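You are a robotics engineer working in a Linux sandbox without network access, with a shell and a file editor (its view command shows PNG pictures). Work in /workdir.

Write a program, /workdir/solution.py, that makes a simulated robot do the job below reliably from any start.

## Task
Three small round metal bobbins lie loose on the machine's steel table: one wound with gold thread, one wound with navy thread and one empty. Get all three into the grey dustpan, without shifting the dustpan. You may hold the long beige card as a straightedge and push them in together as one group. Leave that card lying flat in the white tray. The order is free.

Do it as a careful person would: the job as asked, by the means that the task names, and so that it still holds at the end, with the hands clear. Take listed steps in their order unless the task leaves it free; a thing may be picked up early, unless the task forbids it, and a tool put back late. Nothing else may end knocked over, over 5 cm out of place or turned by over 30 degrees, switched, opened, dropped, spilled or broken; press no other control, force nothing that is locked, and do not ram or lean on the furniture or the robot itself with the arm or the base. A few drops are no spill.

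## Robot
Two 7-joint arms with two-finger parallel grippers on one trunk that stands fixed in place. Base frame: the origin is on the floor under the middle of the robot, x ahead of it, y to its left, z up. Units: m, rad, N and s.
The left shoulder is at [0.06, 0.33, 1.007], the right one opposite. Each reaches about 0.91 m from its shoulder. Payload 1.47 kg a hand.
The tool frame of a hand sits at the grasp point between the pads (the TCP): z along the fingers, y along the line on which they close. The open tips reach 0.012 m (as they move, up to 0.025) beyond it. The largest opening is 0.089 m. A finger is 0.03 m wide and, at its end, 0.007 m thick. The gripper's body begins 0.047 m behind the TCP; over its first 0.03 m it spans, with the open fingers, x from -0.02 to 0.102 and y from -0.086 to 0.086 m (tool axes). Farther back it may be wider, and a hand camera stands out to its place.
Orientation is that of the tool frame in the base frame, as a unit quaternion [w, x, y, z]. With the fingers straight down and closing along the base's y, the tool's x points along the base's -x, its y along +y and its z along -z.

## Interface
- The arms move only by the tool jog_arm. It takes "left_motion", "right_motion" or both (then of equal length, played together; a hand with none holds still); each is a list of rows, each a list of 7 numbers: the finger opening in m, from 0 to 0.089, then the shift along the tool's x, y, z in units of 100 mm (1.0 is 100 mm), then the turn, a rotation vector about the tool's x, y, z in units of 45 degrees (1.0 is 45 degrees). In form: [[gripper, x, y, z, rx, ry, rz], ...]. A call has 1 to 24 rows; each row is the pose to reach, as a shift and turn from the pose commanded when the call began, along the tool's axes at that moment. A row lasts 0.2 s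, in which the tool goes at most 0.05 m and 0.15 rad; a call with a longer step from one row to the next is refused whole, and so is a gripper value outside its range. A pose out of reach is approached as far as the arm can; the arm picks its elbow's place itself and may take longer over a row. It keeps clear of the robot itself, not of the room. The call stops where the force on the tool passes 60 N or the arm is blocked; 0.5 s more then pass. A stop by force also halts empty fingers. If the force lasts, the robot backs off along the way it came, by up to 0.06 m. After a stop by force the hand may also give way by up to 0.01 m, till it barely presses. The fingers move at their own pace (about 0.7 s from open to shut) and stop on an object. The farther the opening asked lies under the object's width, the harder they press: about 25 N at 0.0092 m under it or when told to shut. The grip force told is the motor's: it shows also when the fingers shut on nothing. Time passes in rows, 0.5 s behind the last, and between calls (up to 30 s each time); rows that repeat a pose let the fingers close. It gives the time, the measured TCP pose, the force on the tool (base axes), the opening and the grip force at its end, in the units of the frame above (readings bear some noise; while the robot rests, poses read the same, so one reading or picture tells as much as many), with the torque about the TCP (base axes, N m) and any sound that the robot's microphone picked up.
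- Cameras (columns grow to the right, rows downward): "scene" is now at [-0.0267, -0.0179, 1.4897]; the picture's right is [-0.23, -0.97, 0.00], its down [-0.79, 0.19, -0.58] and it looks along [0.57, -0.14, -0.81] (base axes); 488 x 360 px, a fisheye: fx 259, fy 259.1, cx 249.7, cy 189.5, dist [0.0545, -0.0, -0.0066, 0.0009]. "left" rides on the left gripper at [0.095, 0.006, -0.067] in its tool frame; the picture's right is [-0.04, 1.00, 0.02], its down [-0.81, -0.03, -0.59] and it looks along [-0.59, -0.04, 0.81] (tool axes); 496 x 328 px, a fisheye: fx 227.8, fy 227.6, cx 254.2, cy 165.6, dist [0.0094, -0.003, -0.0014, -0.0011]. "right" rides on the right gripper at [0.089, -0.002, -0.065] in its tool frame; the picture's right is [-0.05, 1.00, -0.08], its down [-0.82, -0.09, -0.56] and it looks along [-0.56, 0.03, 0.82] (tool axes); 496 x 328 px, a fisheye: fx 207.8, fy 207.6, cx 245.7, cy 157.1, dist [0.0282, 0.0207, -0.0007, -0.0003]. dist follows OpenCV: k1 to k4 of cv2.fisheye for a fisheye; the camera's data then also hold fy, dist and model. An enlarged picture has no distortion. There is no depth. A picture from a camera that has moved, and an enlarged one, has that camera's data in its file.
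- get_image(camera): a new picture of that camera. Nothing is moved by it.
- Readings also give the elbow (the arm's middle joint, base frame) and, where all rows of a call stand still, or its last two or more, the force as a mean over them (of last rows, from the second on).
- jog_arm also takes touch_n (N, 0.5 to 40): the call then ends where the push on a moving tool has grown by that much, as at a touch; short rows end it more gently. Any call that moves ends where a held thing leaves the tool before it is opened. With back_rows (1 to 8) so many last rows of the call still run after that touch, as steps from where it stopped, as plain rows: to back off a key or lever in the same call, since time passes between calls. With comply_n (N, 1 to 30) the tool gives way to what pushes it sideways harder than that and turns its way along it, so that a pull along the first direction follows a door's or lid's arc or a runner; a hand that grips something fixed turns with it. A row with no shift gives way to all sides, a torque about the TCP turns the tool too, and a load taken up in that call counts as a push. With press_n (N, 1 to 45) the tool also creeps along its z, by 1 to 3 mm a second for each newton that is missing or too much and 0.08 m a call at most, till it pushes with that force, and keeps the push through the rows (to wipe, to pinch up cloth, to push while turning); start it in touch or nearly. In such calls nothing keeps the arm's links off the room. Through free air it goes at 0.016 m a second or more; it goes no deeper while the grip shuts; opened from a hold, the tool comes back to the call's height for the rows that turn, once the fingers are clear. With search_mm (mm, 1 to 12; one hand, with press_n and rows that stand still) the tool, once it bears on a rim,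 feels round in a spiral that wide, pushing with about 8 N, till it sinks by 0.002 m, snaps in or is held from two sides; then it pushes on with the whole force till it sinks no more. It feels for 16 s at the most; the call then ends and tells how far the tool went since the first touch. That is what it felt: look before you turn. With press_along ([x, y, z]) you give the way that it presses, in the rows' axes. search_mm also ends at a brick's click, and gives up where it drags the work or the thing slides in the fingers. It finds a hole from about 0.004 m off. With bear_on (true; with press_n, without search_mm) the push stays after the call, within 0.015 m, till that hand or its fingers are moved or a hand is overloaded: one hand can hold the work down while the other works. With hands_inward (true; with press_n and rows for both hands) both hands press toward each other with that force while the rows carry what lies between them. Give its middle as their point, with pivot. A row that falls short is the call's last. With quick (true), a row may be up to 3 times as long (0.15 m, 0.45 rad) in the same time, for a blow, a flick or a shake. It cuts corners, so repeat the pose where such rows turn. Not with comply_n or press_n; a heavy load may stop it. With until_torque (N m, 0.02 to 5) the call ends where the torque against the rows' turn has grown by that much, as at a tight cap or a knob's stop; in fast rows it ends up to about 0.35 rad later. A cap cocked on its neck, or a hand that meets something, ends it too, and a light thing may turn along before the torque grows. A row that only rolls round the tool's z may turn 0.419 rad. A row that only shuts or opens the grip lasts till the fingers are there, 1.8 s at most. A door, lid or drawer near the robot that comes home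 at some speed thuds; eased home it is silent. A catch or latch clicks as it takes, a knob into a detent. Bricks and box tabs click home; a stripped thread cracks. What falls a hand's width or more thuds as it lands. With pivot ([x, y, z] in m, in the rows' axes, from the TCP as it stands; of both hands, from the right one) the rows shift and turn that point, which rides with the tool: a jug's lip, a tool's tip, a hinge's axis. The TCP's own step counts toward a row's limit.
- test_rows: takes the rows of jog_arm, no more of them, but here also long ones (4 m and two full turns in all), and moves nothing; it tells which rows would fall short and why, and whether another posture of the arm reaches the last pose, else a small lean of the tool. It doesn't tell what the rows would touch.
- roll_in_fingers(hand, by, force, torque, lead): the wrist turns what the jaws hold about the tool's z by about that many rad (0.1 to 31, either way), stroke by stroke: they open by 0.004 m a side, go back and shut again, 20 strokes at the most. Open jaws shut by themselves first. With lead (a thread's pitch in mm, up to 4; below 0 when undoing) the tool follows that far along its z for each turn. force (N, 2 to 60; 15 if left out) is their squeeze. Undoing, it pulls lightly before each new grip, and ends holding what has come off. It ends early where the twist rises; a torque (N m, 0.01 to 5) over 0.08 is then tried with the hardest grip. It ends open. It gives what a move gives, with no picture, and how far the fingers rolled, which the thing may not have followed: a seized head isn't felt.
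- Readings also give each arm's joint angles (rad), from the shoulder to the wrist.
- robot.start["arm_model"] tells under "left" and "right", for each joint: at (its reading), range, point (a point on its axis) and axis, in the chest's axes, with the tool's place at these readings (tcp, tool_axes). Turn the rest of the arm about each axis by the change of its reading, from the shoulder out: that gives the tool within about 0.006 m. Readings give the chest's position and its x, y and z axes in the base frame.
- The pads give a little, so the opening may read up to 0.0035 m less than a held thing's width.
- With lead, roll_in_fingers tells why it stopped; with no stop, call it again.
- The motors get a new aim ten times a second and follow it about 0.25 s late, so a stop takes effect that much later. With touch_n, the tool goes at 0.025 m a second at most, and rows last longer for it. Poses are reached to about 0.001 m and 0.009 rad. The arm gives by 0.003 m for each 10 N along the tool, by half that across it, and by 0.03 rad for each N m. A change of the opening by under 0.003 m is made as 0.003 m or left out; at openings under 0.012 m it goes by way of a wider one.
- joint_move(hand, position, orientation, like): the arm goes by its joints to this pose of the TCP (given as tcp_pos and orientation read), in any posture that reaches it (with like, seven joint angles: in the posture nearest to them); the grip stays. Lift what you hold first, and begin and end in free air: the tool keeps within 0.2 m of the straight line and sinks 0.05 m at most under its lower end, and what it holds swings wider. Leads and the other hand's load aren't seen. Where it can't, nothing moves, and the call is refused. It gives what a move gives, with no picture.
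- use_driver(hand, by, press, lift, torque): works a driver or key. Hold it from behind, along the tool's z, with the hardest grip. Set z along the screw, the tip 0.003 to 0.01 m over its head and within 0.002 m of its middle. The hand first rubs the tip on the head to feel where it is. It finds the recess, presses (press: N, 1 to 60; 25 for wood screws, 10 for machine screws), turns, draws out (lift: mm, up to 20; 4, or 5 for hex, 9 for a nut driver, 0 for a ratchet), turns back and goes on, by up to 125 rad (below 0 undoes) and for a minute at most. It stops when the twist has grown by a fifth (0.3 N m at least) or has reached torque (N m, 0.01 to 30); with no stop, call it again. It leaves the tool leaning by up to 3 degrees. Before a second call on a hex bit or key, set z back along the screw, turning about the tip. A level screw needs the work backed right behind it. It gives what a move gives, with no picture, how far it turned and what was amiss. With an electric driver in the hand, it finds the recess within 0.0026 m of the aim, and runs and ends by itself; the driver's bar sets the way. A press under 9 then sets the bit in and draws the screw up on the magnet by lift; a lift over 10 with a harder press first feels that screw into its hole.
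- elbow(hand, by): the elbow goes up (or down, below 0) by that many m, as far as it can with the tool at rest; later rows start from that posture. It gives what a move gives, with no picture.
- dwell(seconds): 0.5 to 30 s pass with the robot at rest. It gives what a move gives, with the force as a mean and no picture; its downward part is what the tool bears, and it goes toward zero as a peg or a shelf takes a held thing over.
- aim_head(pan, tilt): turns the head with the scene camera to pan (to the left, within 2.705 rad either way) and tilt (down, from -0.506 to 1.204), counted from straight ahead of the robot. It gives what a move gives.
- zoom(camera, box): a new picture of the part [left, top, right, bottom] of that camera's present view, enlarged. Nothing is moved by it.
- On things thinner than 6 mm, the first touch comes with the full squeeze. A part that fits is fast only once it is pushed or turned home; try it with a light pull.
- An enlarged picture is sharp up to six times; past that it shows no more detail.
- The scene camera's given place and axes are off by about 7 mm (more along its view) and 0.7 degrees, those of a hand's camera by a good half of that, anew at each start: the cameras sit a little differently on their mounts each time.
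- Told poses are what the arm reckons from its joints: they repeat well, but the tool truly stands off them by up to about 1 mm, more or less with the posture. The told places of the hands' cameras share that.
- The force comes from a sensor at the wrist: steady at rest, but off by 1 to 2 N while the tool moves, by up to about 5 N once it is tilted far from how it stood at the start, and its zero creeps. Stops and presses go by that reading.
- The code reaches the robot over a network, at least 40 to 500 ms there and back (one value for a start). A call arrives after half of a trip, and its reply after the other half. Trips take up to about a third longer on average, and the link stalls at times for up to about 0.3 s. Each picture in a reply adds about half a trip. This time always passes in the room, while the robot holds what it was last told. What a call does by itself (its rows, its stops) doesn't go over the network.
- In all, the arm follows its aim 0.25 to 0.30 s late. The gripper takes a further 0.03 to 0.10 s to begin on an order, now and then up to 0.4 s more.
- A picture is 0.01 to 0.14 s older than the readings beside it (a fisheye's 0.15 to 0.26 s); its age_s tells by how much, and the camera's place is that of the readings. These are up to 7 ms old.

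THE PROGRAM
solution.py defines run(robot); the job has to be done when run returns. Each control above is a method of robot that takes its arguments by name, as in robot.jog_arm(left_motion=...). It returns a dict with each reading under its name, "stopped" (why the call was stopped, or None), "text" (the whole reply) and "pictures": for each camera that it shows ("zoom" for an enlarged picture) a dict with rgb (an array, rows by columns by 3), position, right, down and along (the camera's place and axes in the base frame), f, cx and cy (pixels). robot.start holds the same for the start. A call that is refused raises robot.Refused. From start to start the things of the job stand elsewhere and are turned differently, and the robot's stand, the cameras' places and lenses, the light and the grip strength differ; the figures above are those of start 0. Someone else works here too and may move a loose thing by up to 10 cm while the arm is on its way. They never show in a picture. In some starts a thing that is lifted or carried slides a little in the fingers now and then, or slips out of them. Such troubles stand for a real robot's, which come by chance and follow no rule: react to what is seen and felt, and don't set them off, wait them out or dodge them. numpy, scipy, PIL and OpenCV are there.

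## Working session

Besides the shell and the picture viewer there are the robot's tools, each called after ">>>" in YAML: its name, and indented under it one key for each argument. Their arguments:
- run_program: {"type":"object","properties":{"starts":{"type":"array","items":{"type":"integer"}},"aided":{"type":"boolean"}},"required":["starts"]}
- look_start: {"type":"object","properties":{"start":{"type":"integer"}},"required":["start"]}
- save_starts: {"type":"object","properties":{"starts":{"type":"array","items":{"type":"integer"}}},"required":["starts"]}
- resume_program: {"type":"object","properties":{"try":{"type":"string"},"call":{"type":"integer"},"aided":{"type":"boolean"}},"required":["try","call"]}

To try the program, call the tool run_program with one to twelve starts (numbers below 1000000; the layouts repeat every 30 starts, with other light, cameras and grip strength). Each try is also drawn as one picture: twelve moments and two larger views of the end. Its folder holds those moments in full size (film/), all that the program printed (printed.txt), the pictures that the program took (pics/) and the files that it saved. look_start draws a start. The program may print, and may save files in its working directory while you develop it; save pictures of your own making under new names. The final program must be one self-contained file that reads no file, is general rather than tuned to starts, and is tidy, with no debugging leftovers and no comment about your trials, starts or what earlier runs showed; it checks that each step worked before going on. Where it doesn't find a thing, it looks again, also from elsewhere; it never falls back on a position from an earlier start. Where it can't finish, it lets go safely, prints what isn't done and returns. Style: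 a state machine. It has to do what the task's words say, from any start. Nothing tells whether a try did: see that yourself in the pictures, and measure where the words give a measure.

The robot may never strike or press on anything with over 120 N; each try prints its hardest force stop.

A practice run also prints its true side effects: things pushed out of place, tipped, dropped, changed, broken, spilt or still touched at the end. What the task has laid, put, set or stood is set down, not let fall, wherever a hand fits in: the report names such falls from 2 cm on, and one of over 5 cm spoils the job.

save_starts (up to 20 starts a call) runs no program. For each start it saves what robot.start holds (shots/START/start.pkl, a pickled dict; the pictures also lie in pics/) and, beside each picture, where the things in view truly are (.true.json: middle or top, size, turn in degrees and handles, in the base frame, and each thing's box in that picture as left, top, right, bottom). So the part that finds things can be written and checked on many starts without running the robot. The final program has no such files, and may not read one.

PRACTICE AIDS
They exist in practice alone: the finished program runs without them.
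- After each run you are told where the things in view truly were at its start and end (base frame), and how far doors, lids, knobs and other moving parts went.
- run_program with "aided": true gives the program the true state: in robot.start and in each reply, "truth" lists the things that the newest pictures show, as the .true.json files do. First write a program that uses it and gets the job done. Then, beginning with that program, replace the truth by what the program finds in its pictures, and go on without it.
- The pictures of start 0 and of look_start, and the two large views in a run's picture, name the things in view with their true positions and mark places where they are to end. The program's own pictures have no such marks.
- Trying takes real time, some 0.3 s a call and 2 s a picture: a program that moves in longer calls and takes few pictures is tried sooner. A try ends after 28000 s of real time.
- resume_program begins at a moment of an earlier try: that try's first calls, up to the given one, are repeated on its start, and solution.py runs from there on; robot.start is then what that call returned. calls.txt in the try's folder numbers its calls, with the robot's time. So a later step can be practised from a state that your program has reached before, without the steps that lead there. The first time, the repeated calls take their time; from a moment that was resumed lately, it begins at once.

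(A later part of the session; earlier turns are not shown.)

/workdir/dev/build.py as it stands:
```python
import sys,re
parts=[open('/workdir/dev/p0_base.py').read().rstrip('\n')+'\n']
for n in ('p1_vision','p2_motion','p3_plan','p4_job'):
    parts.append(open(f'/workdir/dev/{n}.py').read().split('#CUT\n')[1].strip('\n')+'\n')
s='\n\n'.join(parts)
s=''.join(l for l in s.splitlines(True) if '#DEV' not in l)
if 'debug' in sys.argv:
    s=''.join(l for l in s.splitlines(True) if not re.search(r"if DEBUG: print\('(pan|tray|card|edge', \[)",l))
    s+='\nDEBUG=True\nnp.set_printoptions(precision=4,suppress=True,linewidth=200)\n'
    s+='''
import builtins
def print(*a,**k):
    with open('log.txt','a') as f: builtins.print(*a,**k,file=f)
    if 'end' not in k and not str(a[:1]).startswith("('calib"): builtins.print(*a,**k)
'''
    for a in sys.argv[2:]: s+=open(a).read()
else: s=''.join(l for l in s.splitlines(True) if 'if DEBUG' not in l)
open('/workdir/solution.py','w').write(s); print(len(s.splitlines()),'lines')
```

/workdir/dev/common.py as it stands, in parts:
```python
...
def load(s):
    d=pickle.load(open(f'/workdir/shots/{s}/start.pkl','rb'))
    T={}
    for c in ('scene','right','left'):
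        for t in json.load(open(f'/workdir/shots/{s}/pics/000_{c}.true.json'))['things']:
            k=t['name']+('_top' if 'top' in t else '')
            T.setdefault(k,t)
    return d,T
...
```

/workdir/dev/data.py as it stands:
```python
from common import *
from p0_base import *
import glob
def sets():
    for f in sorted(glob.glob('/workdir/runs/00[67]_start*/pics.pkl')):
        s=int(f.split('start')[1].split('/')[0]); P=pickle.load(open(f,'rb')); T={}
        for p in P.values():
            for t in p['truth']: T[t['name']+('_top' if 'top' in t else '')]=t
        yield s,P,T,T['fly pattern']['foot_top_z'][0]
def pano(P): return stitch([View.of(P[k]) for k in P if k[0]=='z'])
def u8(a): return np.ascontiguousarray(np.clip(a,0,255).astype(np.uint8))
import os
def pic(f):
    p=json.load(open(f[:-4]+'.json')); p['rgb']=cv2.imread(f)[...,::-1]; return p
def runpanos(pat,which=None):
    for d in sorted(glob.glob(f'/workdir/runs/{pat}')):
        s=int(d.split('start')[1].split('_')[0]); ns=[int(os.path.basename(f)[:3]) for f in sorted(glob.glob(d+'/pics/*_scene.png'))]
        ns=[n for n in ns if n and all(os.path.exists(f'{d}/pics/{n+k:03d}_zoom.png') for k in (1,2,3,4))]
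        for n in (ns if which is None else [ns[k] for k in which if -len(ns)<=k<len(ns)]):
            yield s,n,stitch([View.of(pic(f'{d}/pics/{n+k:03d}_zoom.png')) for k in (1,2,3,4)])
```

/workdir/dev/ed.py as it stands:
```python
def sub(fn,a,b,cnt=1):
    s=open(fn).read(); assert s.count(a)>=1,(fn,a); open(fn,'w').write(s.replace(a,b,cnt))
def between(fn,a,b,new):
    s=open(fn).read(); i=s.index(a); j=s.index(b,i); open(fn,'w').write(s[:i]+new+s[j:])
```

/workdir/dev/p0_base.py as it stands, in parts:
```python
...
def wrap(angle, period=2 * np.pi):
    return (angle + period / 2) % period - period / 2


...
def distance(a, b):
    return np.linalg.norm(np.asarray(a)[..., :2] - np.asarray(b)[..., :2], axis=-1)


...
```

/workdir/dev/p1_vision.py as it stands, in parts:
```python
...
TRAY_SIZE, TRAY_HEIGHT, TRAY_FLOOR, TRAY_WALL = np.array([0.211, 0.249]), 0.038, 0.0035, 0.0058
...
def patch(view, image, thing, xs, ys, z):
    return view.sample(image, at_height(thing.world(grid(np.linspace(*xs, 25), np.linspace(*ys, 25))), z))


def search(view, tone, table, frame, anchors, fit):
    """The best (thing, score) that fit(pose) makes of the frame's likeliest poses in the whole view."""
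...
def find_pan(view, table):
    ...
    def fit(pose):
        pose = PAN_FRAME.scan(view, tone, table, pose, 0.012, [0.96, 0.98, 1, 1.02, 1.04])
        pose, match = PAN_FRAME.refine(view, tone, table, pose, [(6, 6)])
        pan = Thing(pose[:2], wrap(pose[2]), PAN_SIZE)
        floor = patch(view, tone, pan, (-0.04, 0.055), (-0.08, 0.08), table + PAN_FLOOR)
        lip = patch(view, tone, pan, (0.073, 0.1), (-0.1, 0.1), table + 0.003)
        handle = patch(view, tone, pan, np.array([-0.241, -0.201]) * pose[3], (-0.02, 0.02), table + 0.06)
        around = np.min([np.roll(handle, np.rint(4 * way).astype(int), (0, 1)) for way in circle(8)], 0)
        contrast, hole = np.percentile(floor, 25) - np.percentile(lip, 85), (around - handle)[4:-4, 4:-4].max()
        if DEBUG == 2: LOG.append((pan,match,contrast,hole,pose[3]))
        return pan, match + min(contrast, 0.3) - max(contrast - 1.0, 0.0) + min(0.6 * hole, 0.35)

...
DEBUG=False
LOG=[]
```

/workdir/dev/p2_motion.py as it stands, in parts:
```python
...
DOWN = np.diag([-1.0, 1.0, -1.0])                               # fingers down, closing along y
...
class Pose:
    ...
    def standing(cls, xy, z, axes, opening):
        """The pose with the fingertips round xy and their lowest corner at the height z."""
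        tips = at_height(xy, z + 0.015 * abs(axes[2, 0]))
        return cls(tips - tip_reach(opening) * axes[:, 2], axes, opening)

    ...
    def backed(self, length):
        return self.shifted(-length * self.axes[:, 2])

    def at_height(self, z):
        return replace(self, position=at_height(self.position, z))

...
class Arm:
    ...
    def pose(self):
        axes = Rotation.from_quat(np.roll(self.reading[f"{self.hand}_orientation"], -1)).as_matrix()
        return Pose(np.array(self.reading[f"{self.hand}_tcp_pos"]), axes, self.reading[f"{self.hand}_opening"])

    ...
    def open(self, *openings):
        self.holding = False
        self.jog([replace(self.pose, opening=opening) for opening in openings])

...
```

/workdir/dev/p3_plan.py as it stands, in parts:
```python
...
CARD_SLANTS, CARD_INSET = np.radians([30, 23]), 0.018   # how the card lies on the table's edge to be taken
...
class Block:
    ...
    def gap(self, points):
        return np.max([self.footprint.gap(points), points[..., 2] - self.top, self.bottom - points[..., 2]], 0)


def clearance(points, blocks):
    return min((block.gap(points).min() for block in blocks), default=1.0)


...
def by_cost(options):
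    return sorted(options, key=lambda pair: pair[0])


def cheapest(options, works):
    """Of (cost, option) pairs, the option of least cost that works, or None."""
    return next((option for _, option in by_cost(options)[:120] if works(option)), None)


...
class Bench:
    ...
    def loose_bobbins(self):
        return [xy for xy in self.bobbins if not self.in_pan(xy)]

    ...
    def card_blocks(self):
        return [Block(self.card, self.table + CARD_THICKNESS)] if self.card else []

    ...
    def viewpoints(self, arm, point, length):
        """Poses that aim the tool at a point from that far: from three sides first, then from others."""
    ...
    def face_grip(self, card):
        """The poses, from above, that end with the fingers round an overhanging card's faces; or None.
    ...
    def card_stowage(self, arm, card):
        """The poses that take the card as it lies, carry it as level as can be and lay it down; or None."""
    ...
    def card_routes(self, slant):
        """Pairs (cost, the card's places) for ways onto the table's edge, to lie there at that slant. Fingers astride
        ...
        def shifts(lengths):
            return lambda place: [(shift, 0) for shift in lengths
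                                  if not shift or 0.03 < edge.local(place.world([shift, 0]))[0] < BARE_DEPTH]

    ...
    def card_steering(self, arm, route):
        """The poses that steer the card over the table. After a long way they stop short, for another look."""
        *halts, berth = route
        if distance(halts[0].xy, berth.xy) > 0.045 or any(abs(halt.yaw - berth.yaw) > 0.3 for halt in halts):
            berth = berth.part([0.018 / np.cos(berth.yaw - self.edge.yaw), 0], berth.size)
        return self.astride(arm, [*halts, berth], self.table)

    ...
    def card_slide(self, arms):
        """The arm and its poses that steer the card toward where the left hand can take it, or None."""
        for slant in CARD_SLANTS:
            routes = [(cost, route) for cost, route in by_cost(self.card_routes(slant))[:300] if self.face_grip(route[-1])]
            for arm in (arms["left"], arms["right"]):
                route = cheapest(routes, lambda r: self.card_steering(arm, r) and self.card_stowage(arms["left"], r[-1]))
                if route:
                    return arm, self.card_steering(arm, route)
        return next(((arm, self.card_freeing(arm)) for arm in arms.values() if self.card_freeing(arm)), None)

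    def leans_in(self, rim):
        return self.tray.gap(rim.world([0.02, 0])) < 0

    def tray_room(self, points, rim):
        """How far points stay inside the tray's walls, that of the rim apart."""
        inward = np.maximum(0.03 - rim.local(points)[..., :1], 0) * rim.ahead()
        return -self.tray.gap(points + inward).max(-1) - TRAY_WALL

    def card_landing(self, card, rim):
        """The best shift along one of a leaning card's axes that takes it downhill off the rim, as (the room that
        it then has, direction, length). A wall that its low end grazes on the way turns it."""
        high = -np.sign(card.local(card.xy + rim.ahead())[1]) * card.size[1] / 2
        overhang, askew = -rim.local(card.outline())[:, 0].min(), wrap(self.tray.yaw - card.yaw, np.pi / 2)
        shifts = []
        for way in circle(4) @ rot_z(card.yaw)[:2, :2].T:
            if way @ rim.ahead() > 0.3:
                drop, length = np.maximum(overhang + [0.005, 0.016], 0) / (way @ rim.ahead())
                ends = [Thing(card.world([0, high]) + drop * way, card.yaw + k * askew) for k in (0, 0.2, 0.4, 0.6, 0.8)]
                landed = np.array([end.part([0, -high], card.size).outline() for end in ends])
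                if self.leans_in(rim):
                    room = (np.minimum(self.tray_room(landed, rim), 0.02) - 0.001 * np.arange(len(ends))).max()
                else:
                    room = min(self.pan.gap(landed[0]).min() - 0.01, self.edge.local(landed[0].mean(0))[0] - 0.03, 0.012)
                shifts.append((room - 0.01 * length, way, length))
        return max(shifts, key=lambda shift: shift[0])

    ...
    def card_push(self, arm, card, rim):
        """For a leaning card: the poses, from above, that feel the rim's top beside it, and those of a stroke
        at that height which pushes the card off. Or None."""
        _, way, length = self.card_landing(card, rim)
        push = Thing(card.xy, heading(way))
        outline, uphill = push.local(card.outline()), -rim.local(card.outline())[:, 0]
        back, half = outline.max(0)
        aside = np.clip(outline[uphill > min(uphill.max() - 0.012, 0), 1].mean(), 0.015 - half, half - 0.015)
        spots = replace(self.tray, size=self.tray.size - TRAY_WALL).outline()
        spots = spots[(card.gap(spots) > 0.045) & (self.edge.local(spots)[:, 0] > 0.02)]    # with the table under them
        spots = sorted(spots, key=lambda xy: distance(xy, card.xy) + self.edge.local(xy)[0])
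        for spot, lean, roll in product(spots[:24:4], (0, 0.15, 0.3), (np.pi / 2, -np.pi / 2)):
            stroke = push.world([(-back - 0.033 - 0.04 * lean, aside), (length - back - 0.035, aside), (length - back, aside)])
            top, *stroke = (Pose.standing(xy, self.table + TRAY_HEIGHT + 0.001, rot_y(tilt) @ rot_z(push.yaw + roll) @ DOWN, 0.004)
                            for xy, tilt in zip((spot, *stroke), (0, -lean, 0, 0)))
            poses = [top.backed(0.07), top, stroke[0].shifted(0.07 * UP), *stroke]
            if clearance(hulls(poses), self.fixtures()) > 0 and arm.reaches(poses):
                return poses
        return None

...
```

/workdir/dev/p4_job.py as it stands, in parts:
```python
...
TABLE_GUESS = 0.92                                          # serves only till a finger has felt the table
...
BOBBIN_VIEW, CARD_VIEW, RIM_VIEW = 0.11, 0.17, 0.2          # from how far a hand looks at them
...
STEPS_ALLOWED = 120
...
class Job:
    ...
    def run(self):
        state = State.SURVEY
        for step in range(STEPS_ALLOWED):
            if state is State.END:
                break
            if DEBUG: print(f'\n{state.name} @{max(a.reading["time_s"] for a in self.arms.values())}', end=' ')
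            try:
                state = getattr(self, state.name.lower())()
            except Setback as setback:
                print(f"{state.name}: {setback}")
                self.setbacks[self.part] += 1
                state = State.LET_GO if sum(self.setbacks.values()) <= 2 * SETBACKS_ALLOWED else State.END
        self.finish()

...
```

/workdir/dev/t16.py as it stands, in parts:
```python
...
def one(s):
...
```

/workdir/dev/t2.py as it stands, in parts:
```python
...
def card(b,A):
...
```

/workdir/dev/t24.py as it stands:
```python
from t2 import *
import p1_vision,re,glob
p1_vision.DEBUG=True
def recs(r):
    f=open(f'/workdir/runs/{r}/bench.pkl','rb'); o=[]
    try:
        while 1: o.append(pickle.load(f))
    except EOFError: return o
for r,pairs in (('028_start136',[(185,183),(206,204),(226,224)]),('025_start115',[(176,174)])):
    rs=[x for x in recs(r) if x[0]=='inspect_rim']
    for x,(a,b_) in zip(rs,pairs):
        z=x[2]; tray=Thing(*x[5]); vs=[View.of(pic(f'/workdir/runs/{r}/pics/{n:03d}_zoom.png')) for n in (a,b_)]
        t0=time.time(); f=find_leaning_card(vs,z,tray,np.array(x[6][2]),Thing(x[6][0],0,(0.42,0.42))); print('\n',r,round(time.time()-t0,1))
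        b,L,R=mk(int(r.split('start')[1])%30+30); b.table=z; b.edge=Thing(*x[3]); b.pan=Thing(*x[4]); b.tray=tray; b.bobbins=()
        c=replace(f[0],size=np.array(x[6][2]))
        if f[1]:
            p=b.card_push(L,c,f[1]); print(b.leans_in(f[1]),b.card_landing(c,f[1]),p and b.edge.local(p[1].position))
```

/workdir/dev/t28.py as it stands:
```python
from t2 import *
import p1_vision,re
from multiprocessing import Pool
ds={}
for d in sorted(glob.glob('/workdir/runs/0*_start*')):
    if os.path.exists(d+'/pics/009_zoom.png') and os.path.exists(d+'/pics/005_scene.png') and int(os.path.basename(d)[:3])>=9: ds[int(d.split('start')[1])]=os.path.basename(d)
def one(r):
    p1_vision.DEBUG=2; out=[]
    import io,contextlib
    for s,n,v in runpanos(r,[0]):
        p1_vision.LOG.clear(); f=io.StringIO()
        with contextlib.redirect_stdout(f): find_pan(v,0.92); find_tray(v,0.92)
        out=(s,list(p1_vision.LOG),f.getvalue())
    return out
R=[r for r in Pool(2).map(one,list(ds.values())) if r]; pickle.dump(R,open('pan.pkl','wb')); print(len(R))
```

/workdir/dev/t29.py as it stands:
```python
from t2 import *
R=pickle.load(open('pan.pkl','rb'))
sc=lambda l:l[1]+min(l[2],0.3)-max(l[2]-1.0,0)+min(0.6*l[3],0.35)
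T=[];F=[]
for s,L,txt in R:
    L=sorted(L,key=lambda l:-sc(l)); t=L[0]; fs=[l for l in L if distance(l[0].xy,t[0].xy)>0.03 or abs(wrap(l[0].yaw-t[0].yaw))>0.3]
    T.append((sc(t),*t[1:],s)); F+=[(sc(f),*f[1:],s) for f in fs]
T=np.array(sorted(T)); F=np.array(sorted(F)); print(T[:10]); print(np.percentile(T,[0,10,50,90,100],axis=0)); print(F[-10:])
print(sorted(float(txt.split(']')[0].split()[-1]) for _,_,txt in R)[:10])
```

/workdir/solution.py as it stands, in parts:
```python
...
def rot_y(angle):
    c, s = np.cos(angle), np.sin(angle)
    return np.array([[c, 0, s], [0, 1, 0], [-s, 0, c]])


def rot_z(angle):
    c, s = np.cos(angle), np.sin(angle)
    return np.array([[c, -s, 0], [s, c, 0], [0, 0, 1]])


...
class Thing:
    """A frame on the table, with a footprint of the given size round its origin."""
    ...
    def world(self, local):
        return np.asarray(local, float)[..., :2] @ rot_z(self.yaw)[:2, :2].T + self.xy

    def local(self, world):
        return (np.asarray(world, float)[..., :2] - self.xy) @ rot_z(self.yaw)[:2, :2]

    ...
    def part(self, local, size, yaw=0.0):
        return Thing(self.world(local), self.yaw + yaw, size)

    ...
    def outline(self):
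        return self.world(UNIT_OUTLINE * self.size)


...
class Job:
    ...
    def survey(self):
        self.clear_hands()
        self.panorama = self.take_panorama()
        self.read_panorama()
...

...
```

```bash
cd /workdir/dev && export OMP_NUM_THREADS=1 && python3 - <<'E'
from t2 import *
sc=lambda l:l[1]+min(l[2],0.3)-max(l[2]-1.0,0)+min(0.6*l[3],0.35)
R=pickle.load(open('pan.pkl','rb')); R0={r[0]:r for r in pickle.load(open('pan0.pkl','rb'))}
D=[]
for s,L,txt in R:
    t=max(L,key=sc); t0=max(R0[s][1],key=sc); D.append((distance(t[0].xy,t0[0].xy),np.degrees(wrap(t[0].yaw-t0[0].yaw)),s))
    if s in (18,138): print(s,[(l[0].xy,round(l[0].yaw,2),round(sc(l),2)) for l in L if sc(l)>1])
print(np.array(sorted(D))[-6:])
E
```

```text
18 [(array([ 0.488, -0.368]), np.float64(1.44), np.float64(1.34)), (array([ 0.488, -0.394]), np.float64(-1.7), np.float64(1.17))]
138 [(array([ 0.495, -0.371]), np.float64(1.44), np.float64(1.33)), (array([ 0.493, -0.369]), np.float64(1.44), np.float64(1.28)), (array([ 0.493, -0.397]), np.float64(-1.71), np.float64(1.17))]
[[  0.006  -0.428  63.   ]
 [  0.006   0.017 141.   ]
 [  0.007   0.243 146.   ]
 [  0.007  -0.11   76.   ]
 [  0.01    0.3   157.   ]
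 [  0.011  -0.308 153.   ]]
```

```bash
cd /workdir/dev && export OMP_NUM_THREADS=1 && python3 - <<'E'
from ed import *
sub('p1_vision.py','LOG.append((pan,match,contrast,hole,pose[3]))','LOG.append((pan,match,contrast,hole,pose[3],lip.std(),np.abs(np.diff(patch(view, tone, pan, (0.085, 0.11), (-0.05, 0.05), table + 0.003),axis=1)).mean()))')
E
python3 t28.py; python3 t29.py
```

```text
76
[[  1.146   0.496   0.618   1.464   1.046   0.064   0.019  76.   ]
 [  1.208   0.558   0.67    1.411   1.007   0.083   0.024  83.   ]
 [  1.232   0.582   0.736   1.648   1.001   0.052   0.017  92.   ]
 [  1.234   0.584   0.649   1.573   0.99    0.062   0.019  16.   ]
 [  1.235   0.585   0.633   1.436   0.997   0.076   0.019  98.   ]
 [  1.246   0.596   0.724   1.556   0.981   0.072   0.022 128.   ]
 [  1.25    0.6     0.655   1.403   1.      0.064   0.028  61.   ]
 [  1.253   0.603   0.648   1.253   0.984   0.066   0.021 136.   ]
 [  1.256   0.606   0.66    1.405   1.033   0.059   0.017  62.   ]
 [  1.261   0.611   0.436   1.288   1.014   0.065   0.016  94.   ]]
[[  1.146   0.496   0.436   1.051   0.967   0.049   0.015  14.   ]
 [  1.255   0.605   0.617   1.253   0.98    0.062   0.017  23.5  ]
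 [  1.318   0.668   0.693   1.444   1.005   0.072   0.019  99.   ]
 [  1.366   0.716   0.775   1.612   1.033   0.079   0.022 151.5  ]
 [  1.404   0.754   0.845   1.762   1.063   0.087   0.028 159.   ]]
[[  0.843   0.394   0.637   0.248   1.018   0.065   0.02  140.   ]
 [  0.855   0.516   0.759   0.066   0.978   0.281   0.02  100.   ]
 [  0.856   0.517   0.759   0.066   0.978   0.282   0.02  100.   ]
 [  0.873   0.356   0.203   0.523   0.986   0.406   0.051 159.   ]
 [  0.89    0.458   0.527   0.221   1.055   0.062   0.025 110.   ]
 [  0.892   0.47    0.654   0.204   1.027   0.067   0.019  20.   ]
 [  0.902   0.386   0.5     0.359   1.067   0.228   0.033  66.   ]
 [  0.904   0.532   0.638   0.119   1.032   0.299   0.184  18.   ]
 [  1.165   0.515   0.634   1.469   1.036   0.302   0.194 138.   ]
 [  1.173   0.523   0.64    1.651   1.034   0.326   0.187  18.   ]]
[0.93, 0.98, 1.05, 1.09, 1.1, 1.11, 1.13, 1.15, 1.15, 1.15]
```

```bash
cd /workdir/dev && export OMP_NUM_THREADS=1 && python3 - <<'E'
from ed import *
between('p1_vision.py','        if DEBUG == 2: LOG.append((pan,match','    pan, score = search(','''        if DEBUG == 2: LOG.append((pan,match,contrast,hole,pose[3],lip.std()))
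        flaws = max(contrast - 1.0, 0.0) + max(lip.std() - 0.1, 0.0)
        return pan, match + min(contrast, 0.3) + min(0.6 * hole, 0.35) - flaws

''')
s=open('p0_base.py').read()
open('p0_base.py','w').write('''"""Gets three bobbins into the dustpan and lays the long card flat in the white tray.

The head camera surveys the table before and after each step, a finger feels its height and its front edge, and
the hand cameras measure each thing just before it is touched. The bobbins are set into the dustpan one by one.
The card is too thin to be pinched off the table, so it is steered part way over the edge, taken by its faces
and let down in the tray. A step that doesn't work out leads back to the survey.
"""
'''+s)
E
python3 build.py && awk 'length>120{print FILENAME": "FNR": "length": "$0}' ../solution.py; python3 -m pyflakes ../solution.py 2>&1 | head; python3 -m pycodestyle --max-line-length=120 ../solution.py 2>&1 | head -3; grep -n "DEBUG\|LOG" ../solution.py; python3 - <<'E'
import ast,re,collections
src=open('/workdir/solution.py').read(); t=ast.parse(src)
names=[n.name for n in ast.walk(t) if isinstance(n,(ast.FunctionDef,ast.ClassDef))]+[x.id for n in t.body if isinstance(n,ast.Assign) for tg in n.targets for x in ast.walk(tg) if isinstance(x,ast.Name)]
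print([n for n in set(names) if len(re.findall(r'\b'+n+r'\b',src,flags=re.I))<2])
for f in ast.walk(t):
    if isinstance(f,ast.FunctionDef):
        st={x.id for x in ast.walk(f) if isinstance(x,ast.Name) and isinstance(x.ctx,ast.Store)}|{a.arg for a in f.args.args}; ld={x.id for x in ast.walk(f) if isinstance(x,ast.Name) and isinstance(x.ctx,ast.Load)}
        if st-ld-{'_','self'}: print(f.name,st-ld-{'_','self'})
E
```

```text
1602 lines
../solution.py: 351: 123:     peaks = np.flatnonzero((support == ndimage.maximum_filter1d(support, 9)) & (support > max(0.35, 0.55 * support.max())))
../solution.py: 560: 124:         """Joint angles near the given ones that reach the pose with the elbow bent and the wrist off its stops, or None."""
../solution.py: 847: 122:                                    arm.pose.opening).backed(length / np.cos(lean))) for lean in (0, 0.2, 0.35, 0.5, 0.65)]
../solution.py: 864: 124:                     room = 0.1 * min(room, 0.06) + min(room, 0.025) + min(room, clearance(points, self.card_blocks()), 0.01)
../solution.py: 1058: 123:             routes = [(cost, route) for cost, route in by_cost(self.card_routes(slant))[:300] if self.face_grip(route[-1])]
../solution.py: 1060: 121:                 route = cheapest(routes, lambda r: self.card_steering(arm, r) and self.card_stowage(arms["left"], r[-1]))
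../solution.py: 1082: 121:                 ends = [Thing(card.world([0, high]) + drop * way, card.yaw + k * askew) for k in (0, 0.2, 0.4, 0.6, 0.8)]
../solution.py: 1087: 121:                     room = min(self.pan.gap(landed[0]).min() - 0.01, self.edge.local(landed[0].mean(0))[0] - 0.03, 0.012)
../solution.py: 1103: 121:             if feet.max() <= max(feet[0], -0.012) and middles.max() <= max(middles[0], -0.01) and fingers.max() < -0.008:
../solution.py: 1122: 127:             stroke = push.world([(-back - 0.033 - 0.04 * lean, aside), (length - back - 0.035, aside), (length - back, aside)])
../solution.py: 1123: 131:             top, *stroke = (Pose.standing(xy, self.table + TRAY_HEIGHT + 0.001, rot_y(tilt) @ rot_z(push.yaw + roll) @ DOWN, 0.004)
../solution.py: 1262: 123:         view, table = replace(self.panorama, position=self.panorama.position + self.scene_shift), self.table or TABLE_GUESS
../solution.py: 1417: 124:             xy = max(bench.loose_bobbins(), key=lambda b: len(bench.viewpoints(arm, at_height(b, self.table), BOBBIN_VIEW)))
python3.13: No module named pyflakes
python3.13: No module named pycodestyle
[]
run {'step'}
```

```bash
cd /workdir/dev && export OMP_NUM_THREADS=1 && python3 - <<'E'
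from ed import *
sub('p1_vision.py','''    peaks = np.flatnonzero((support == ndimage.maximum_filter1d(support, 9)) & (support > max(0.35, 0.55 * support.max())))
''','''    strong = support > max(0.35, 0.55 * support.max())
    peaks = np.flatnonzero(strong & (support == ndimage.maximum_filter1d(support, 9)))
''')
sub('p2_motion.py','"""Joint angles near the given ones that reach the pose with the elbow bent and the wrist off its stops, or None."""','"""Joint angles for the pose near the given ones, with the elbow bent and the wrist off its stops; or None."""')
sub('p3_plan.py','''                                   arm.pose.opening).backed(length / np.cos(lean))) for lean in (0, 0.2, 0.35, 0.5, 0.65)]
''','''                                   arm.pose.opening).backed(length / np.cos(lean)))
                       for lean in (0, 0.2, 0.35, 0.5, 0.65)]
''')
sub('p3_plan.py','''                    room = 0.1 * min(room, 0.06) + min(room, 0.025) + min(room, clearance(points, self.card_blocks()), 0.01)
                    options.append((0.03 * abs(lean) - room - 0.001 * pose.axes[1, 0] * arm.side, poses))
''','''                    off_card = clearance(points, self.card_blocks())
                    ease = 0.1 * min(room, 0.06) + min(room, 0.025) + min(room, off_card, 0.01)
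                    options.append((0.03 * abs(lean) - ease - 0.001 * pose.axes[1, 0] * arm.side, poses))
''')
between('p3_plan.py','''        for slant in CARD_SLANTS:''','''                if route:''','''        left = arms["left"]
        for slant in CARD_SLANTS:
            routes = by_cost(self.card_routes(slant))[:300]
            routes = [(cost, route) for cost, route in routes if self.face_grip(route[-1])]
            for arm in (left, arms["right"]):
                route = cheapest(routes, lambda r: self.card_steering(arm, r) and self.card_stowage(left, r[-1]))
''')
between('p3_plan.py','''                ends = [Thing(card.world([0, high]) + drop * way''','''                shifts.append(''','''                ends = [Thing(card.world([0, high]) + drop * way, card.yaw + 0.2 * k * askew) for k in range(5)]
                landed = np.array([end.part([0, -high], card.size).outline() for end in ends])
                if self.leans_in(rim):
                    room = (np.minimum(self.tray_room(landed, rim), 0.02) - 0.001 * np.arange(len(ends))).max()
                else:
                    depth = self.edge.local(landed[0].mean(0))[0]
                    room = min(self.pan.gap(landed[0]).min() - 0.01, depth - 0.03, 0.012)
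''')
sub('p3_plan.py','''            if feet.max() <= max(feet[0], -0.012) and middles.max() <= max(middles[0], -0.01) and fingers.max() < -0.008:
''','''            stays_in = feet.max() <= max(feet[0], -0.012) and middles.max() <= max(middles[0], -0.01)
            if stays_in and fingers.max() < -0.008:
''')
between('p3_plan.py','''            stroke = push.world([(-back - 0.033''','''            poses = [top.backed(0.07)''','''            stroke = push.world([(x - back, aside) for x in (-0.033 - 0.04 * lean, length - 0.035, length)])
            axes = rot_z(push.yaw + roll) @ DOWN
            top, *stroke = (Pose.standing(xy, self.table + TRAY_HEIGHT + 0.001, rot_y(tilt) @ axes, 0.004)
                            for xy, tilt in zip((spot, *stroke), (0, -lean, 0, 0)))
''')
sub('p4_job.py','''        view, table = replace(self.panorama, position=self.panorama.position + self.scene_shift), self.table or TABLE_GUESS
''','''        view = replace(self.panorama, position=self.panorama.position + self.scene_shift)
        table = self.table or TABLE_GUESS
''')
sub('p4_job.py','''            xy = max(bench.loose_bobbins(), key=lambda b: len(bench.viewpoints(arm, at_height(b, self.table), BOBBIN_VIEW)))
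''','''            xy = max(bench.loose_bobbins(),
                     key=lambda place: len(bench.viewpoints(arm, at_height(place, self.table), BOBBIN_VIEW)))
''')
sub('p4_job.py','for step in range(STEPS_ALLOWED)','for _ in range(STEPS_ALLOWED)')
E
python3 build.py && awk 'length>120{print FILENAME": "FNR": "length": "$0}' ../solution.py; python3 t2.py bc 30 40 | cut -c1-200; python3 t24.py 2>&1 | head -6 | cut -c1-200; python3 build.py debug
```

```text
1612 lines
30 [r l0 c42 h24 v7] [r l0 c55 h24 v7] [r l-26 c22 h24 v5] l4 1.3s l2 0.9s OK y 0.01 a 35 wrist -0.14 pitch 15 room [0.124 0.049 0.071 0.204]
40 [r l-10 c41 h24 v7] [r l0 c86 h24 v7] [r l0 c19 h24 v7] r4 4.9s l2 1.8s OK y -0.02 a -31 wrist 0.12 pitch 15 room [0.128 0.033 0.08  0.222]
lean [(array([0.506, 0.178]), -8, -86, np.float64(0.217)), (array([0.504, 0.198]), 3, 94, np.float64(0.073)), (array([0.505, 0.189]), -2, 94, np.float64(0.231))] 
 028_start136 2.1
True (np.float64(0.01910126270080822), array([-0.058,  0.998]), np.float64(0.08987372991917798)) [0.023 0.397]
lean [(array([0.506, 0.146]), -9, -87, np.float64(0.351)), (array([0.5  , 0.167]), 2, 93, np.float64(0.074)), (array([0.501, 0.157]), -3, 93, np.float64(0.233))] 
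 028_start136 2.1
True (np.float64(0.019095709786771345), array([-0.037,  0.999]), np.float64(0.09042902132286552)) [0.021 0.366]
1644 lines
```

>>> run_program:
  starts: [160,161,162,163,164,165,166,167,168,169,170,171]

```text
start 160: the program ran to its end; ended at 357 s after 176 calls; force stops 0; side effects: none; picture: runs/038_start160/film.png
truly, at the start (base frame, m): full gold bobbin middle [0.522, 0.076, 0.918], turned 93.0 degrees; dustpan top [0.571, -0.35, 0.918], turned 82.0 degrees; empty bobbin middle [0.667, -0.066, 0.918], turned -125.0 degrees; full navy bobbin middle [0.605, -0.042, 0.918], turned -172.0 degrees; fly pattern middle [0.552, -0.165, 0.914], turned -96.0 degrees; issue tray top [0.611, 0.234, 0.916], turned -4.0 degrees; issue tray middle [0.611, 0.234, 0.932], turned -4.0 degrees; dustpan middle [0.565, -0.387, 0.944], turned 82.0 degrees
truly, at the end (base frame, m): full gold bobbin middle [0.575, -0.368, 0.922], turned 93.0 degrees; dustpan top [0.572, -0.35, 0.918], turned 82.0 degrees; empty bobbin middle [0.623, -0.373, 0.922], turned -165.0 degrees; full navy bobbin middle [0.516, -0.357, 0.922], turned -171.0 degrees; fly pattern middle [0.643, 0.233, 0.917], turned 1.0 degrees; issue tray top [0.611, 0.234, 0.916], turned -4.0 degrees
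truly, parts that move: second pocket setter folder slides from 0 (shut) to 100 (open) mm: -0 at the start, -0 to -0 on the way, -0 at the end; second pocket setter start button slides from 0 (shut) to 5 (open) mm: -0 at the start, -0 to -0 on the way, -0 at the end; second pocket setter emergency stop slides from 0 (shut) to 13 (open) mm: 0 at the start, 0 to 0 on the way, 0 at the end
Done: the three bobbins are in the dustpan and the card lies flat in the tray.

start 161: the program ran to its end; ended at 273 s after 145 calls; force stops 0; side effects: none; picture: runs/038_start161/film.png
truly, at the start (base frame, m): full gold bobbin middle [0.529, 0.166, 0.93], turned -104.0 degrees; dustpan top [0.551, -0.255, 0.93], turned 98.0 degrees; empty bobbin middle [0.633, 0.022, 0.93], turned -8.0 degrees; full navy bobbin middle [0.538, -0.022, 0.93], turned 161.0 degrees; fly pattern middle [0.448, 0.092, 0.926], turned 5.0 degrees; issue tray top [0.455, 0.344, 0.928], turned 1.0 degrees; dustpan middle [0.556, -0.293, 0.957], turned 98.0 degrees; issue tray middle [0.455, 0.344, 0.944], turned 1.0 degrees
truly, at the end (base frame, m): full gold bobbin middle [0.553, -0.26, 0.934], turned -104.0 degrees; dustpan top [0.551, -0.255, 0.93], turned 98.0 degrees; empty bobbin middle [0.499, -0.269, 0.934], turned -47.0 degrees; full navy bobbin middle [0.606, -0.254, 0.934], turned 157.0 degrees; fly pattern middle [0.488, 0.346, 0.93], turned -1.0 degrees; issue tray top [0.455, 0.344, 0.928], turned 1.0 degrees; issue tray middle [0.455, 0.344, 0.944], turned 1.0 degrees
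truly, parts that move: second pocket setter folder slides from 0 (shut) to 100 (open) mm: -0 at the start, -0 to -0 on the way, -0 at the end; second pocket setter start button slides from 0 (shut) to 5 (open) mm: -0 at the start, -0 to -0 on the way, -0 at the end
LAY_CARD: stopped in row 6 (left hand): the held thing left the tool; the commanded pose is now the measured one
Done: the three bobbins are in the dustpan and the card lies flat in the tray.

start 162: the program ran to its end; ended at 313 s after 160 calls; force stops 0; side effects: none; picture: runs/038_start162/film.png
truly, at the start (base frame, m): full gold bobbin middle [0.62, -0.053, 0.922], turned 126.0 degrees; dustpan top [0.626, -0.3, 0.922], turned 80.0 degrees; empty bobbin middle [0.664, -0.085, 0.922], turned -56.0 degrees; full navy bobbin middle [0.699, -0.039, 0.922], turned -3.0 degrees; fly pattern middle [0.574, 0.065, 0.919], turned -103.0 degrees; issue tray top [0.606, 0.271, 0.92], turned 6.0 degrees; issue tray middle [0.606, 0.271, 0.936], turned 6.0 degrees; dustpan middle [0.619, -0.337, 0.949], turned 80.0 degrees
truly, at the end (base frame, m): full gold bobbin middle [0.573, -0.294, 0.926], turned 86.0 degrees; dustpan top [0.626, -0.3, 0.922], turned 80.0 degrees; fly pattern middle [0.639, 0.276, 0.922], turned 9.0 degrees; issue tray top [0.606, 0.271, 0.92], turned 6.0 degrees
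truly, parts that move: second pocket setter folder slides from 0 (shut) to 100 (open) mm: -0 at the start, -0 to -0 on the way, -0 at the end; second pocket setter start button slides from 0 (shut) to 5 (open) mm: -0 at the start, -0 to -0 on the way, -0 at the end; second pocket setter emergency stop slides from 0 (shut) to 13 (open) mm: 0 at the start, 0 to 0 on the way, 0 at the end
Done: the three bobbins are in the dustpan and the card lies flat in the tray.

start 163: the program ran to its end; ended at 305 s after 157 calls; force stops 0; side effects: none; picture: runs/038_start163/film.png
truly, at the start (base frame, m): full gold bobbin middle [0.588, -0.012, 0.917], turned 3.0 degrees; dustpan top [0.584, -0.25, 0.917], turned 86.0 degrees; empty bobbin middle [0.602, -0.064, 0.917], turned 108.0 degrees; full navy bobbin middle [0.561, 0.088, 0.917], turned 173.0 degrees; fly pattern middle [0.486, 0.08, 0.913], turned 3.0 degrees; issue tray top [0.525, 0.332, 0.915], turned 2.0 degrees; dustpan middle [0.581, -0.288, 0.943], turned 86.0 degrees; issue tray middle [0.525, 0.332, 0.93], turned 2.0 degrees
truly, at the end (base frame, m): full gold bobbin middle [0.527, -0.25, 0.921], turned 3.0 degrees; dustpan top [0.584, -0.25, 0.917], turned 86.0 degrees; empty bobbin middle [0.637, -0.258, 0.921], turned 108.0 degrees; full navy bobbin middle [0.58, -0.254, 0.921], turned 173.0 degrees; fly pattern middle [0.565, 0.334, 0.916], turned -1.0 degrees; issue tray top [0.525, 0.332, 0.915], turned 2.0 degrees
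truly, parts that move: second pocket setter folder slides from 0 (shut) to 100 (open) mm: -0 at the start, -0 to -0 on the way, -0 at the end; second pocket setter start button slides from 0 (shut) to 5 (open) mm: -0 at the start, -0 to -0 on the way, -0 at the end
Done: the three bobbins are in the dustpan and the card lies flat in the tray.

start 164: the program ran to its end; ended at 307 s after 151 calls; force stops 0; side effects: none; picture: runs/038_start164/film.png
truly, at the start (base frame, m): full gold bobbin middle [0.678, -0.068, 0.929], turned -42.0 degrees; dustpan top [0.592, -0.236, 0.929], turned 83.0 degrees; empty bobbin middle [0.601, 0.076, 0.929], turned -90.0 degrees; full navy bobbin middle [0.535, 0.19, 0.929], turned -53.0 degrees; fly pattern middle [0.548, 0.006, 0.925], turned -98.0 degrees; issue tray top [0.506, 0.345, 0.927], turned 2.0 degrees; issue tray middle [0.506, 0.345, 0.944], turned 2.0 degrees; dustpan middle [0.587, -0.274, 0.956], turned 83.0 degrees
truly, at the end (base frame, m): full gold bobbin middle [0.644, -0.252, 0.933], turned -43.0 degrees; dustpan top [0.592, -0.236, 0.929], turned 83.0 degrees; empty bobbin middle [0.536, -0.24, 0.933], turned -90.0 degrees; full navy bobbin middle [0.593, -0.25, 0.933], turned -54.0 degrees; fly pattern middle [0.546, 0.346, 0.929], turned 178.0 degrees; issue tray top [0.506, 0.345, 0.927], turned 2.0 degrees; issue tray middle [0.506, 0.345, 0.944], turned 2.0 degrees
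truly, parts that move: second pocket setter folder slides from 0 (shut) to 100 (open) mm: -0 at the start, -0 to -0 on the way, -0 at the end; second pocket setter start button slides from 0 (shut) to 5 (open) mm: -0 at the start, -0 to -0 on the way, -0 at the end
Done: the three bobbins are in the dustpan and the card lies flat in the tray.

start 165: the program ran to its end; ended at 292 s after 159 calls; force stops 0; side effects: none; picture: runs/038_start165/film.png
truly, at the start (base frame, m): full gold bobbin middle [0.635, -0.092, 0.933], turned 112.0 degrees; dustpan top [0.601, -0.343, 0.933], turned 87.0 degrees; empty bobbin middle [0.663, -0.064, 0.933], turned -20.0 degrees; full navy bobbin middle [0.614, -0.133, 0.933], turned 57.0 degrees; fly pattern middle [0.544, 0.01, 0.929], turned -3.0 degrees; issue tray top [0.606, 0.28, 0.931], turned -3.0 degrees; issue tray middle [0.606, 0.28, 0.947], turned -3.0 degrees
truly, at the end (base frame, m): full gold bobbin middle [0.539, -0.348, 0.937], turned 112.0 degrees; dustpan top [0.601, -0.343, 0.933], turned 87.0 degrees; empty bobbin middle [0.594, -0.35, 0.937], turned -56.0 degrees; full navy bobbin middle [0.65, -0.354, 0.937], turned 57.0 degrees; fly pattern middle [0.644, 0.278, 0.932], turned -8.0 degrees; issue tray top [0.606, 0.28, 0.931], turned -3.0 degrees
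truly, parts that move: second pocket setter folder slides from 0 (shut) to 100 (open) mm: -0 at the start, -0 to -0 on the way, -0 at the end; second pocket setter start button slides from 0 (shut) to 5 (open) mm: -0 at the start, -0 to -0 on the way, -0 at the end; second pocket setter emergency stop slides from 0 (shut) to 13 (open) mm: 0 at the start, 0 to 0 on the way, 0 at the end
Done: the three bobbins are in the dustpan and the card lies flat in the tray.

start 166: the program ran to its end; ended at 256 s after 140 calls; force stops 0; side effects: none; picture: runs/038_start166/film.png
truly, at the start (base frame, m): full gold bobbin middle [0.495, -0.145, 0.929], turned -17.0 degrees; dustpan top [0.587, -0.49, 0.929], turned -88.0 degrees; empty bobbin middle [0.536, -0.187, 0.929], turned -39.0 degrees; full navy bobbin middle [0.601, 0.14, 0.929], turned 171.0 degrees; fly pattern middle [0.508, 0.011, 0.925], turned 180.0 degrees; issue tray top [0.519, 0.289, 0.927], turned -175.0 degrees; issue tray middle [0.519, 0.289, 0.942], turned -175.0 degrees
truly, at the end (base frame, m): full gold bobbin middle [0.637, -0.483, 0.933], turned -17.0 degrees; dustpan top [0.587, -0.49, 0.929], turned -89.0 degrees; empty bobbin middle [0.527, -0.482, 0.933], turned -39.0 degrees; full navy bobbin middle [0.576, -0.487, 0.933], turned 168.0 degrees; fly pattern middle [0.555, 0.289, 0.928], turned -173.0 degrees; issue tray top [0.519, 0.289, 0.927], turned -175.0 degrees; dustpan middle [0.586, -0.452, 0.955], turned -89.0 degrees
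truly, parts that move: second pocket setter folder slides from 0 (shut) to 100 (open) mm: -0 at the start, -0 to -0 on the way, -0 at the end; second pocket setter start button slides from 0 (shut) to 5 (open) mm: -0 at the start, -0 to -0 on the way, -0 at the end; second pocket setter emergency stop slides from 0 (shut) to 13 (open) mm: 0 at the start, 0 to 0 on the way, 0 at the end; second pocket setter cupboard door turns from 0 (shut) to 100 (open) degrees: 0 at the start, 0 to 0 on the way, 0 at the end
Done: the three bobbins are in the dustpan and the card lies flat in the tray.

start 167: the program ran to its end; ended at 263 s after 133 calls; force stops 0; side effects: none; picture: runs/038_start167/film.png
truly, at the start (base frame, m): full gold bobbin middle [0.535, 0.077, 0.927], turned 53.0 degrees; dustpan top [0.543, -0.365, 0.926], turned 105.0 degrees; empty bobbin middle [0.485, -0.085, 0.927], turned 107.0 degrees; full navy bobbin middle [0.545, -0.11, 0.927], turned 68.0 degrees; fly pattern middle [0.532, -0.029, 0.923], turned 101.0 degrees; issue tray top [0.465, 0.297, 0.925], turned -161.0 degrees; issue tray middle [0.465, 0.297, 0.941], turned -161.0 degrees; dustpan middle [0.553, -0.401, 0.953], turned 105.0 degrees
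truly, at the end (base frame, m): full gold bobbin middle [0.549, -0.377, 0.93], turned 53.0 degrees; dustpan top [0.543, -0.365, 0.926], turned 105.0 degrees; empty bobbin middle [0.495, -0.39, 0.93], turned 107.0 degrees; full navy bobbin middle [0.6, -0.361, 0.93], turned 68.0 degrees; fly pattern middle [0.5, 0.31, 0.926], turned -157.0 degrees; issue tray top [0.465, 0.297, 0.925], turned -161.0 degrees; issue tray middle [0.465, 0.297, 0.941], turned -161.0 degrees; dustpan middle [0.553, -0.401, 0.953], turned 105.0 degrees
truly, parts that move: second pocket setter folder slides from 0 (shut) to 100 (open) mm: -0 at the start, -0 to -0 on the way, -0 at the end; second pocket setter start button slides from 0 (shut) to 5 (open) mm: -0 at the start, -0 to -0 on the way, -0 at the end; second pocket setter emergency stop slides from 0 (shut) to 13 (open) mm: 0 at the start, 0 to 0 on the way, 0 at the end; second pocket setter cupboard door turns from 0 (shut) to 100 (open) degrees: 0 at the start, 0 to 0 on the way, 0 at the end
Done: the three bobbins are in the dustpan and the card lies flat in the tray.

start 168: the program ran to its end; ended at 312 s after 150 calls; force stops 0; side effects: none; picture: runs/038_start168/film.png
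truly, at the start (base frame, m): full gold bobbin middle [0.525, -0.18, 0.929], turned 0.0 degrees; dustpan top [0.482, -0.389, 0.929], turned 83.0 degrees; empty bobbin middle [0.438, -0.204, 0.929], turned -94.0 degrees; full navy bobbin middle [0.575, -0.184, 0.929], turned -21.0 degrees; fly pattern middle [0.517, -0.084, 0.925], turned -90.0 degrees; issue tray top [0.529, 0.202, 0.927], turned 1.0 degrees; issue tray middle [0.529, 0.202, 0.943], turned 1.0 degrees; dustpan middle [0.478, -0.427, 0.956], turned 83.0 degrees; back panel middle [0.792, 0.098, 0.928], turned 85.0 degrees; back panel middle [0.792, 0.097, 0.925], turned 84.0 degrees
truly, at the end (base frame, m): full gold bobbin middle [0.428, -0.385, 0.933], turned -40.0 degrees; dustpan top [0.482, -0.389, 0.929], turned 83.0 degrees; empty bobbin middle [0.535, -0.399, 0.933], turned -97.0 degrees; full navy bobbin middle [0.484, -0.392, 0.933], turned -21.0 degrees; fly pattern middle [0.563, 0.202, 0.929], turned 6.0 degrees; issue tray top [0.529, 0.202, 0.927], turned 1.0 degrees; dustpan middle [0.478, -0.427, 0.956], turned 83.0 degrees
truly, parts that move: second pocket setter folder slides from 0 (shut) to 100 (open) mm: -0 at the start, -0 to -0 on the way, -0 at the end; second pocket setter start button slides from 0 (shut) to 5 (open) mm: -0 at the start, -0 to -0 on the way, -0 at the end
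Done: the three bobbins are in the dustpan and the card lies flat in the tray.

start 169: the program ran to its end; ended at 262 s after 131 calls; force stops 0; side effects: none; picture: runs/038_start169/film.png
truly, at the start (base frame, m): full gold bobbin middle [0.569, 0.145, 0.924], turned 65.0 degrees; dustpan top [0.55, -0.255, 0.923], turned 95.0 degrees; empty bobbin middle [0.538, 0.09, 0.924], turned -155.0 degrees; full navy bobbin middle [0.501, 0.139, 0.924], turned -138.0 degrees; fly pattern middle [0.453, 0.064, 0.92], turned 7.0 degrees; issue tray top [0.464, 0.339, 0.921], turned 3.0 degrees; issue tray middle [0.464, 0.339, 0.937], turned 3.0 degrees; dustpan middle [0.553, -0.293, 0.95], turned 95.0 degrees
truly, at the end (base frame, m): full gold bobbin middle [0.548, -0.262, 0.927], turned 65.0 degrees; dustpan top [0.55, -0.255, 0.923], turned 95.0 degrees; empty bobbin middle [0.603, -0.257, 0.927], turned -155.0 degrees; full navy bobbin middle [0.494, -0.265, 0.927], turned 176.0 degrees; fly pattern middle [0.504, 0.344, 0.923], turned 0.0 degrees; issue tray top [0.465, 0.339, 0.921], turned 3.0 degrees; issue tray middle [0.465, 0.339, 0.937], turned 3.0 degrees
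truly, parts that move: second pocket setter folder slides from 0 (shut) to 100 (open) mm: -0 at the start, -0 to -0 on the way, -0 at the end; second pocket setter start button slides from 0 (shut) to 5 (open) mm: -0 at the start, -0 to -0 on the way, -0 at the end
Done: the three bobbins are in the dustpan and the card lies flat in the tray.

start 170: the program ran to its end; ended at 268 s after 151 calls; force stops 0; side effects: none; picture: runs/038_start170/film.png
truly, at the start (base frame, m): full gold bobbin middle [0.592, 0.061, 0.918], turned 33.0 degrees; dustpan top [0.58, -0.274, 0.917], turned 79.0 degrees; empty bobbin middle [0.498, -0.067, 0.918], turned -171.0 degrees; full navy bobbin middle [0.568, -0.04, 0.918], turned -150.0 degrees; fly pattern middle [0.529, 0.063, 0.914], turned -4.0 degrees; issue tray top [0.574, 0.299, 0.915], turned 78.0 degrees; issue tray middle [0.574, 0.299, 0.931], turned 78.0 degrees; dustpan middle [0.573, -0.311, 0.944], turned 79.0 degrees
truly, at the end (base frame, m): full gold bobbin middle [0.576, -0.275, 0.921], turned 33.0 degrees; dustpan top [0.58, -0.274, 0.917], turned 79.0 degrees; full navy bobbin middle [0.522, -0.266, 0.921], turned -151.0 degrees; fly pattern middle [0.58, 0.336, 0.917], turned 74.0 degrees; issue tray top [0.574, 0.299, 0.915], turned 78.0 degrees
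truly, parts that move: second pocket setter folder slides from 0 (shut) to 100 (open) mm: -0 at the start, -0 to -0 on the way, -0 at the end; second pocket setter start button slides from 0 (shut) to 5 (open) mm: -0 at the start, -0 to -0 on the way, -0 at the end
Done: the three bobbins are in the dustpan and the card lies flat in the tray.

start 171: the program ran to its end; ended at 305 s after 153 calls; force stops 0; side effects: none; picture: runs/038_start171/film.png
truly, at the start (base frame, m): full gold bobbin middle [0.561, 0.107, 0.923], turned 136.0 degrees; dustpan top [0.544, -0.293, 0.922], turned 79.0 degrees; empty bobbin middle [0.458, 0.113, 0.923], turned 75.0 degrees; full navy bobbin middle [0.667, -0.103, 0.923], turned 78.0 degrees; fly pattern middle [0.499, -0.024, 0.919], turned -158.0 degrees; issue tray top [0.535, 0.275, 0.921], turned 2.0 degrees; dustpan middle [0.537, -0.33, 0.949], turned 79.0 degrees; issue tray middle [0.535, 0.275, 0.936], turned 2.0 degrees
truly, at the end (base frame, m): full gold bobbin middle [0.483, -0.285, 0.927], turned 141.0 degrees; dustpan top [0.545, -0.293, 0.922], turned 79.0 degrees; empty bobbin middle [0.535, -0.295, 0.927], turned 68.0 degrees; full navy bobbin middle [0.591, -0.281, 0.927], turned 37.0 degrees; fly pattern middle [0.575, 0.278, 0.922], turned -178.0 degrees; issue tray top [0.535, 0.275, 0.921], turned 2.0 degrees
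truly, parts that move: second pocket setter folder slides from 0 (shut) to 100 (open) mm: -0 at the start, -0 to -0 on the way, -0 at the end; second pocket setter start button slides from 0 (shut) to 5 (open) mm: -0 at the start, -0 to -0 on the way, -0 at the end; second pocket setter emergency stop slides from 0 (shut) to 13 (open) mm: 0 at the start, 0 to 0 on the way, 0 at the end
PLACE_BOBBIN: stopped in row 14 (right hand): the held thing left the tool; the commanded pose is now the measured one
Done: the three bobbins are in the dustpan and the card lies flat in the tray.
```

```bash
cd /workdir/dev && export OMP_NUM_THREADS=1 && python3 build.py && wc -l ../solution.py && grep -n -i -E "debug|LOG\b|open\(|imwrite|savez|pickle|truth" ../solution.py | head -20; python3 -c "import ast;ast.parse(open('/workdir/solution.py').read())"; ls /workdir/runs | tail -15
```

```text
1612 lines
1612 ../solution.py
138:        return np.log((cv2.GaussianBlur(grey, (0, 0), blur) if blur else grey) + 12)
364:    logs = np.log(cv2.GaussianBlur(view.rgb, (0, 0), 0.8) + 12)
414:    colours = view.sample(np.log(cv2.GaussianBlur(view.rgb, (0, 0), 1.2) + 12), rings)
683:    def open(self, *openings):
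1456:        arm.open(0.032, RELEASE_OPENING)
1538:        arm.open(0.013, 0.02, 0.027, 0.034, 0.041, 0.048, 0.055)
1607:                arm.open(arm.pose.opening + 0.01, max(arm.pose.opening + 0.012, RELEASE_OPENING))
037_start157
037_start158
037_start159
038_start160
038_start161
038_start162
038_start163
038_start164
038_start165
038_start166
038_start167
038_start168
038_start169
038_start170
038_start171
```

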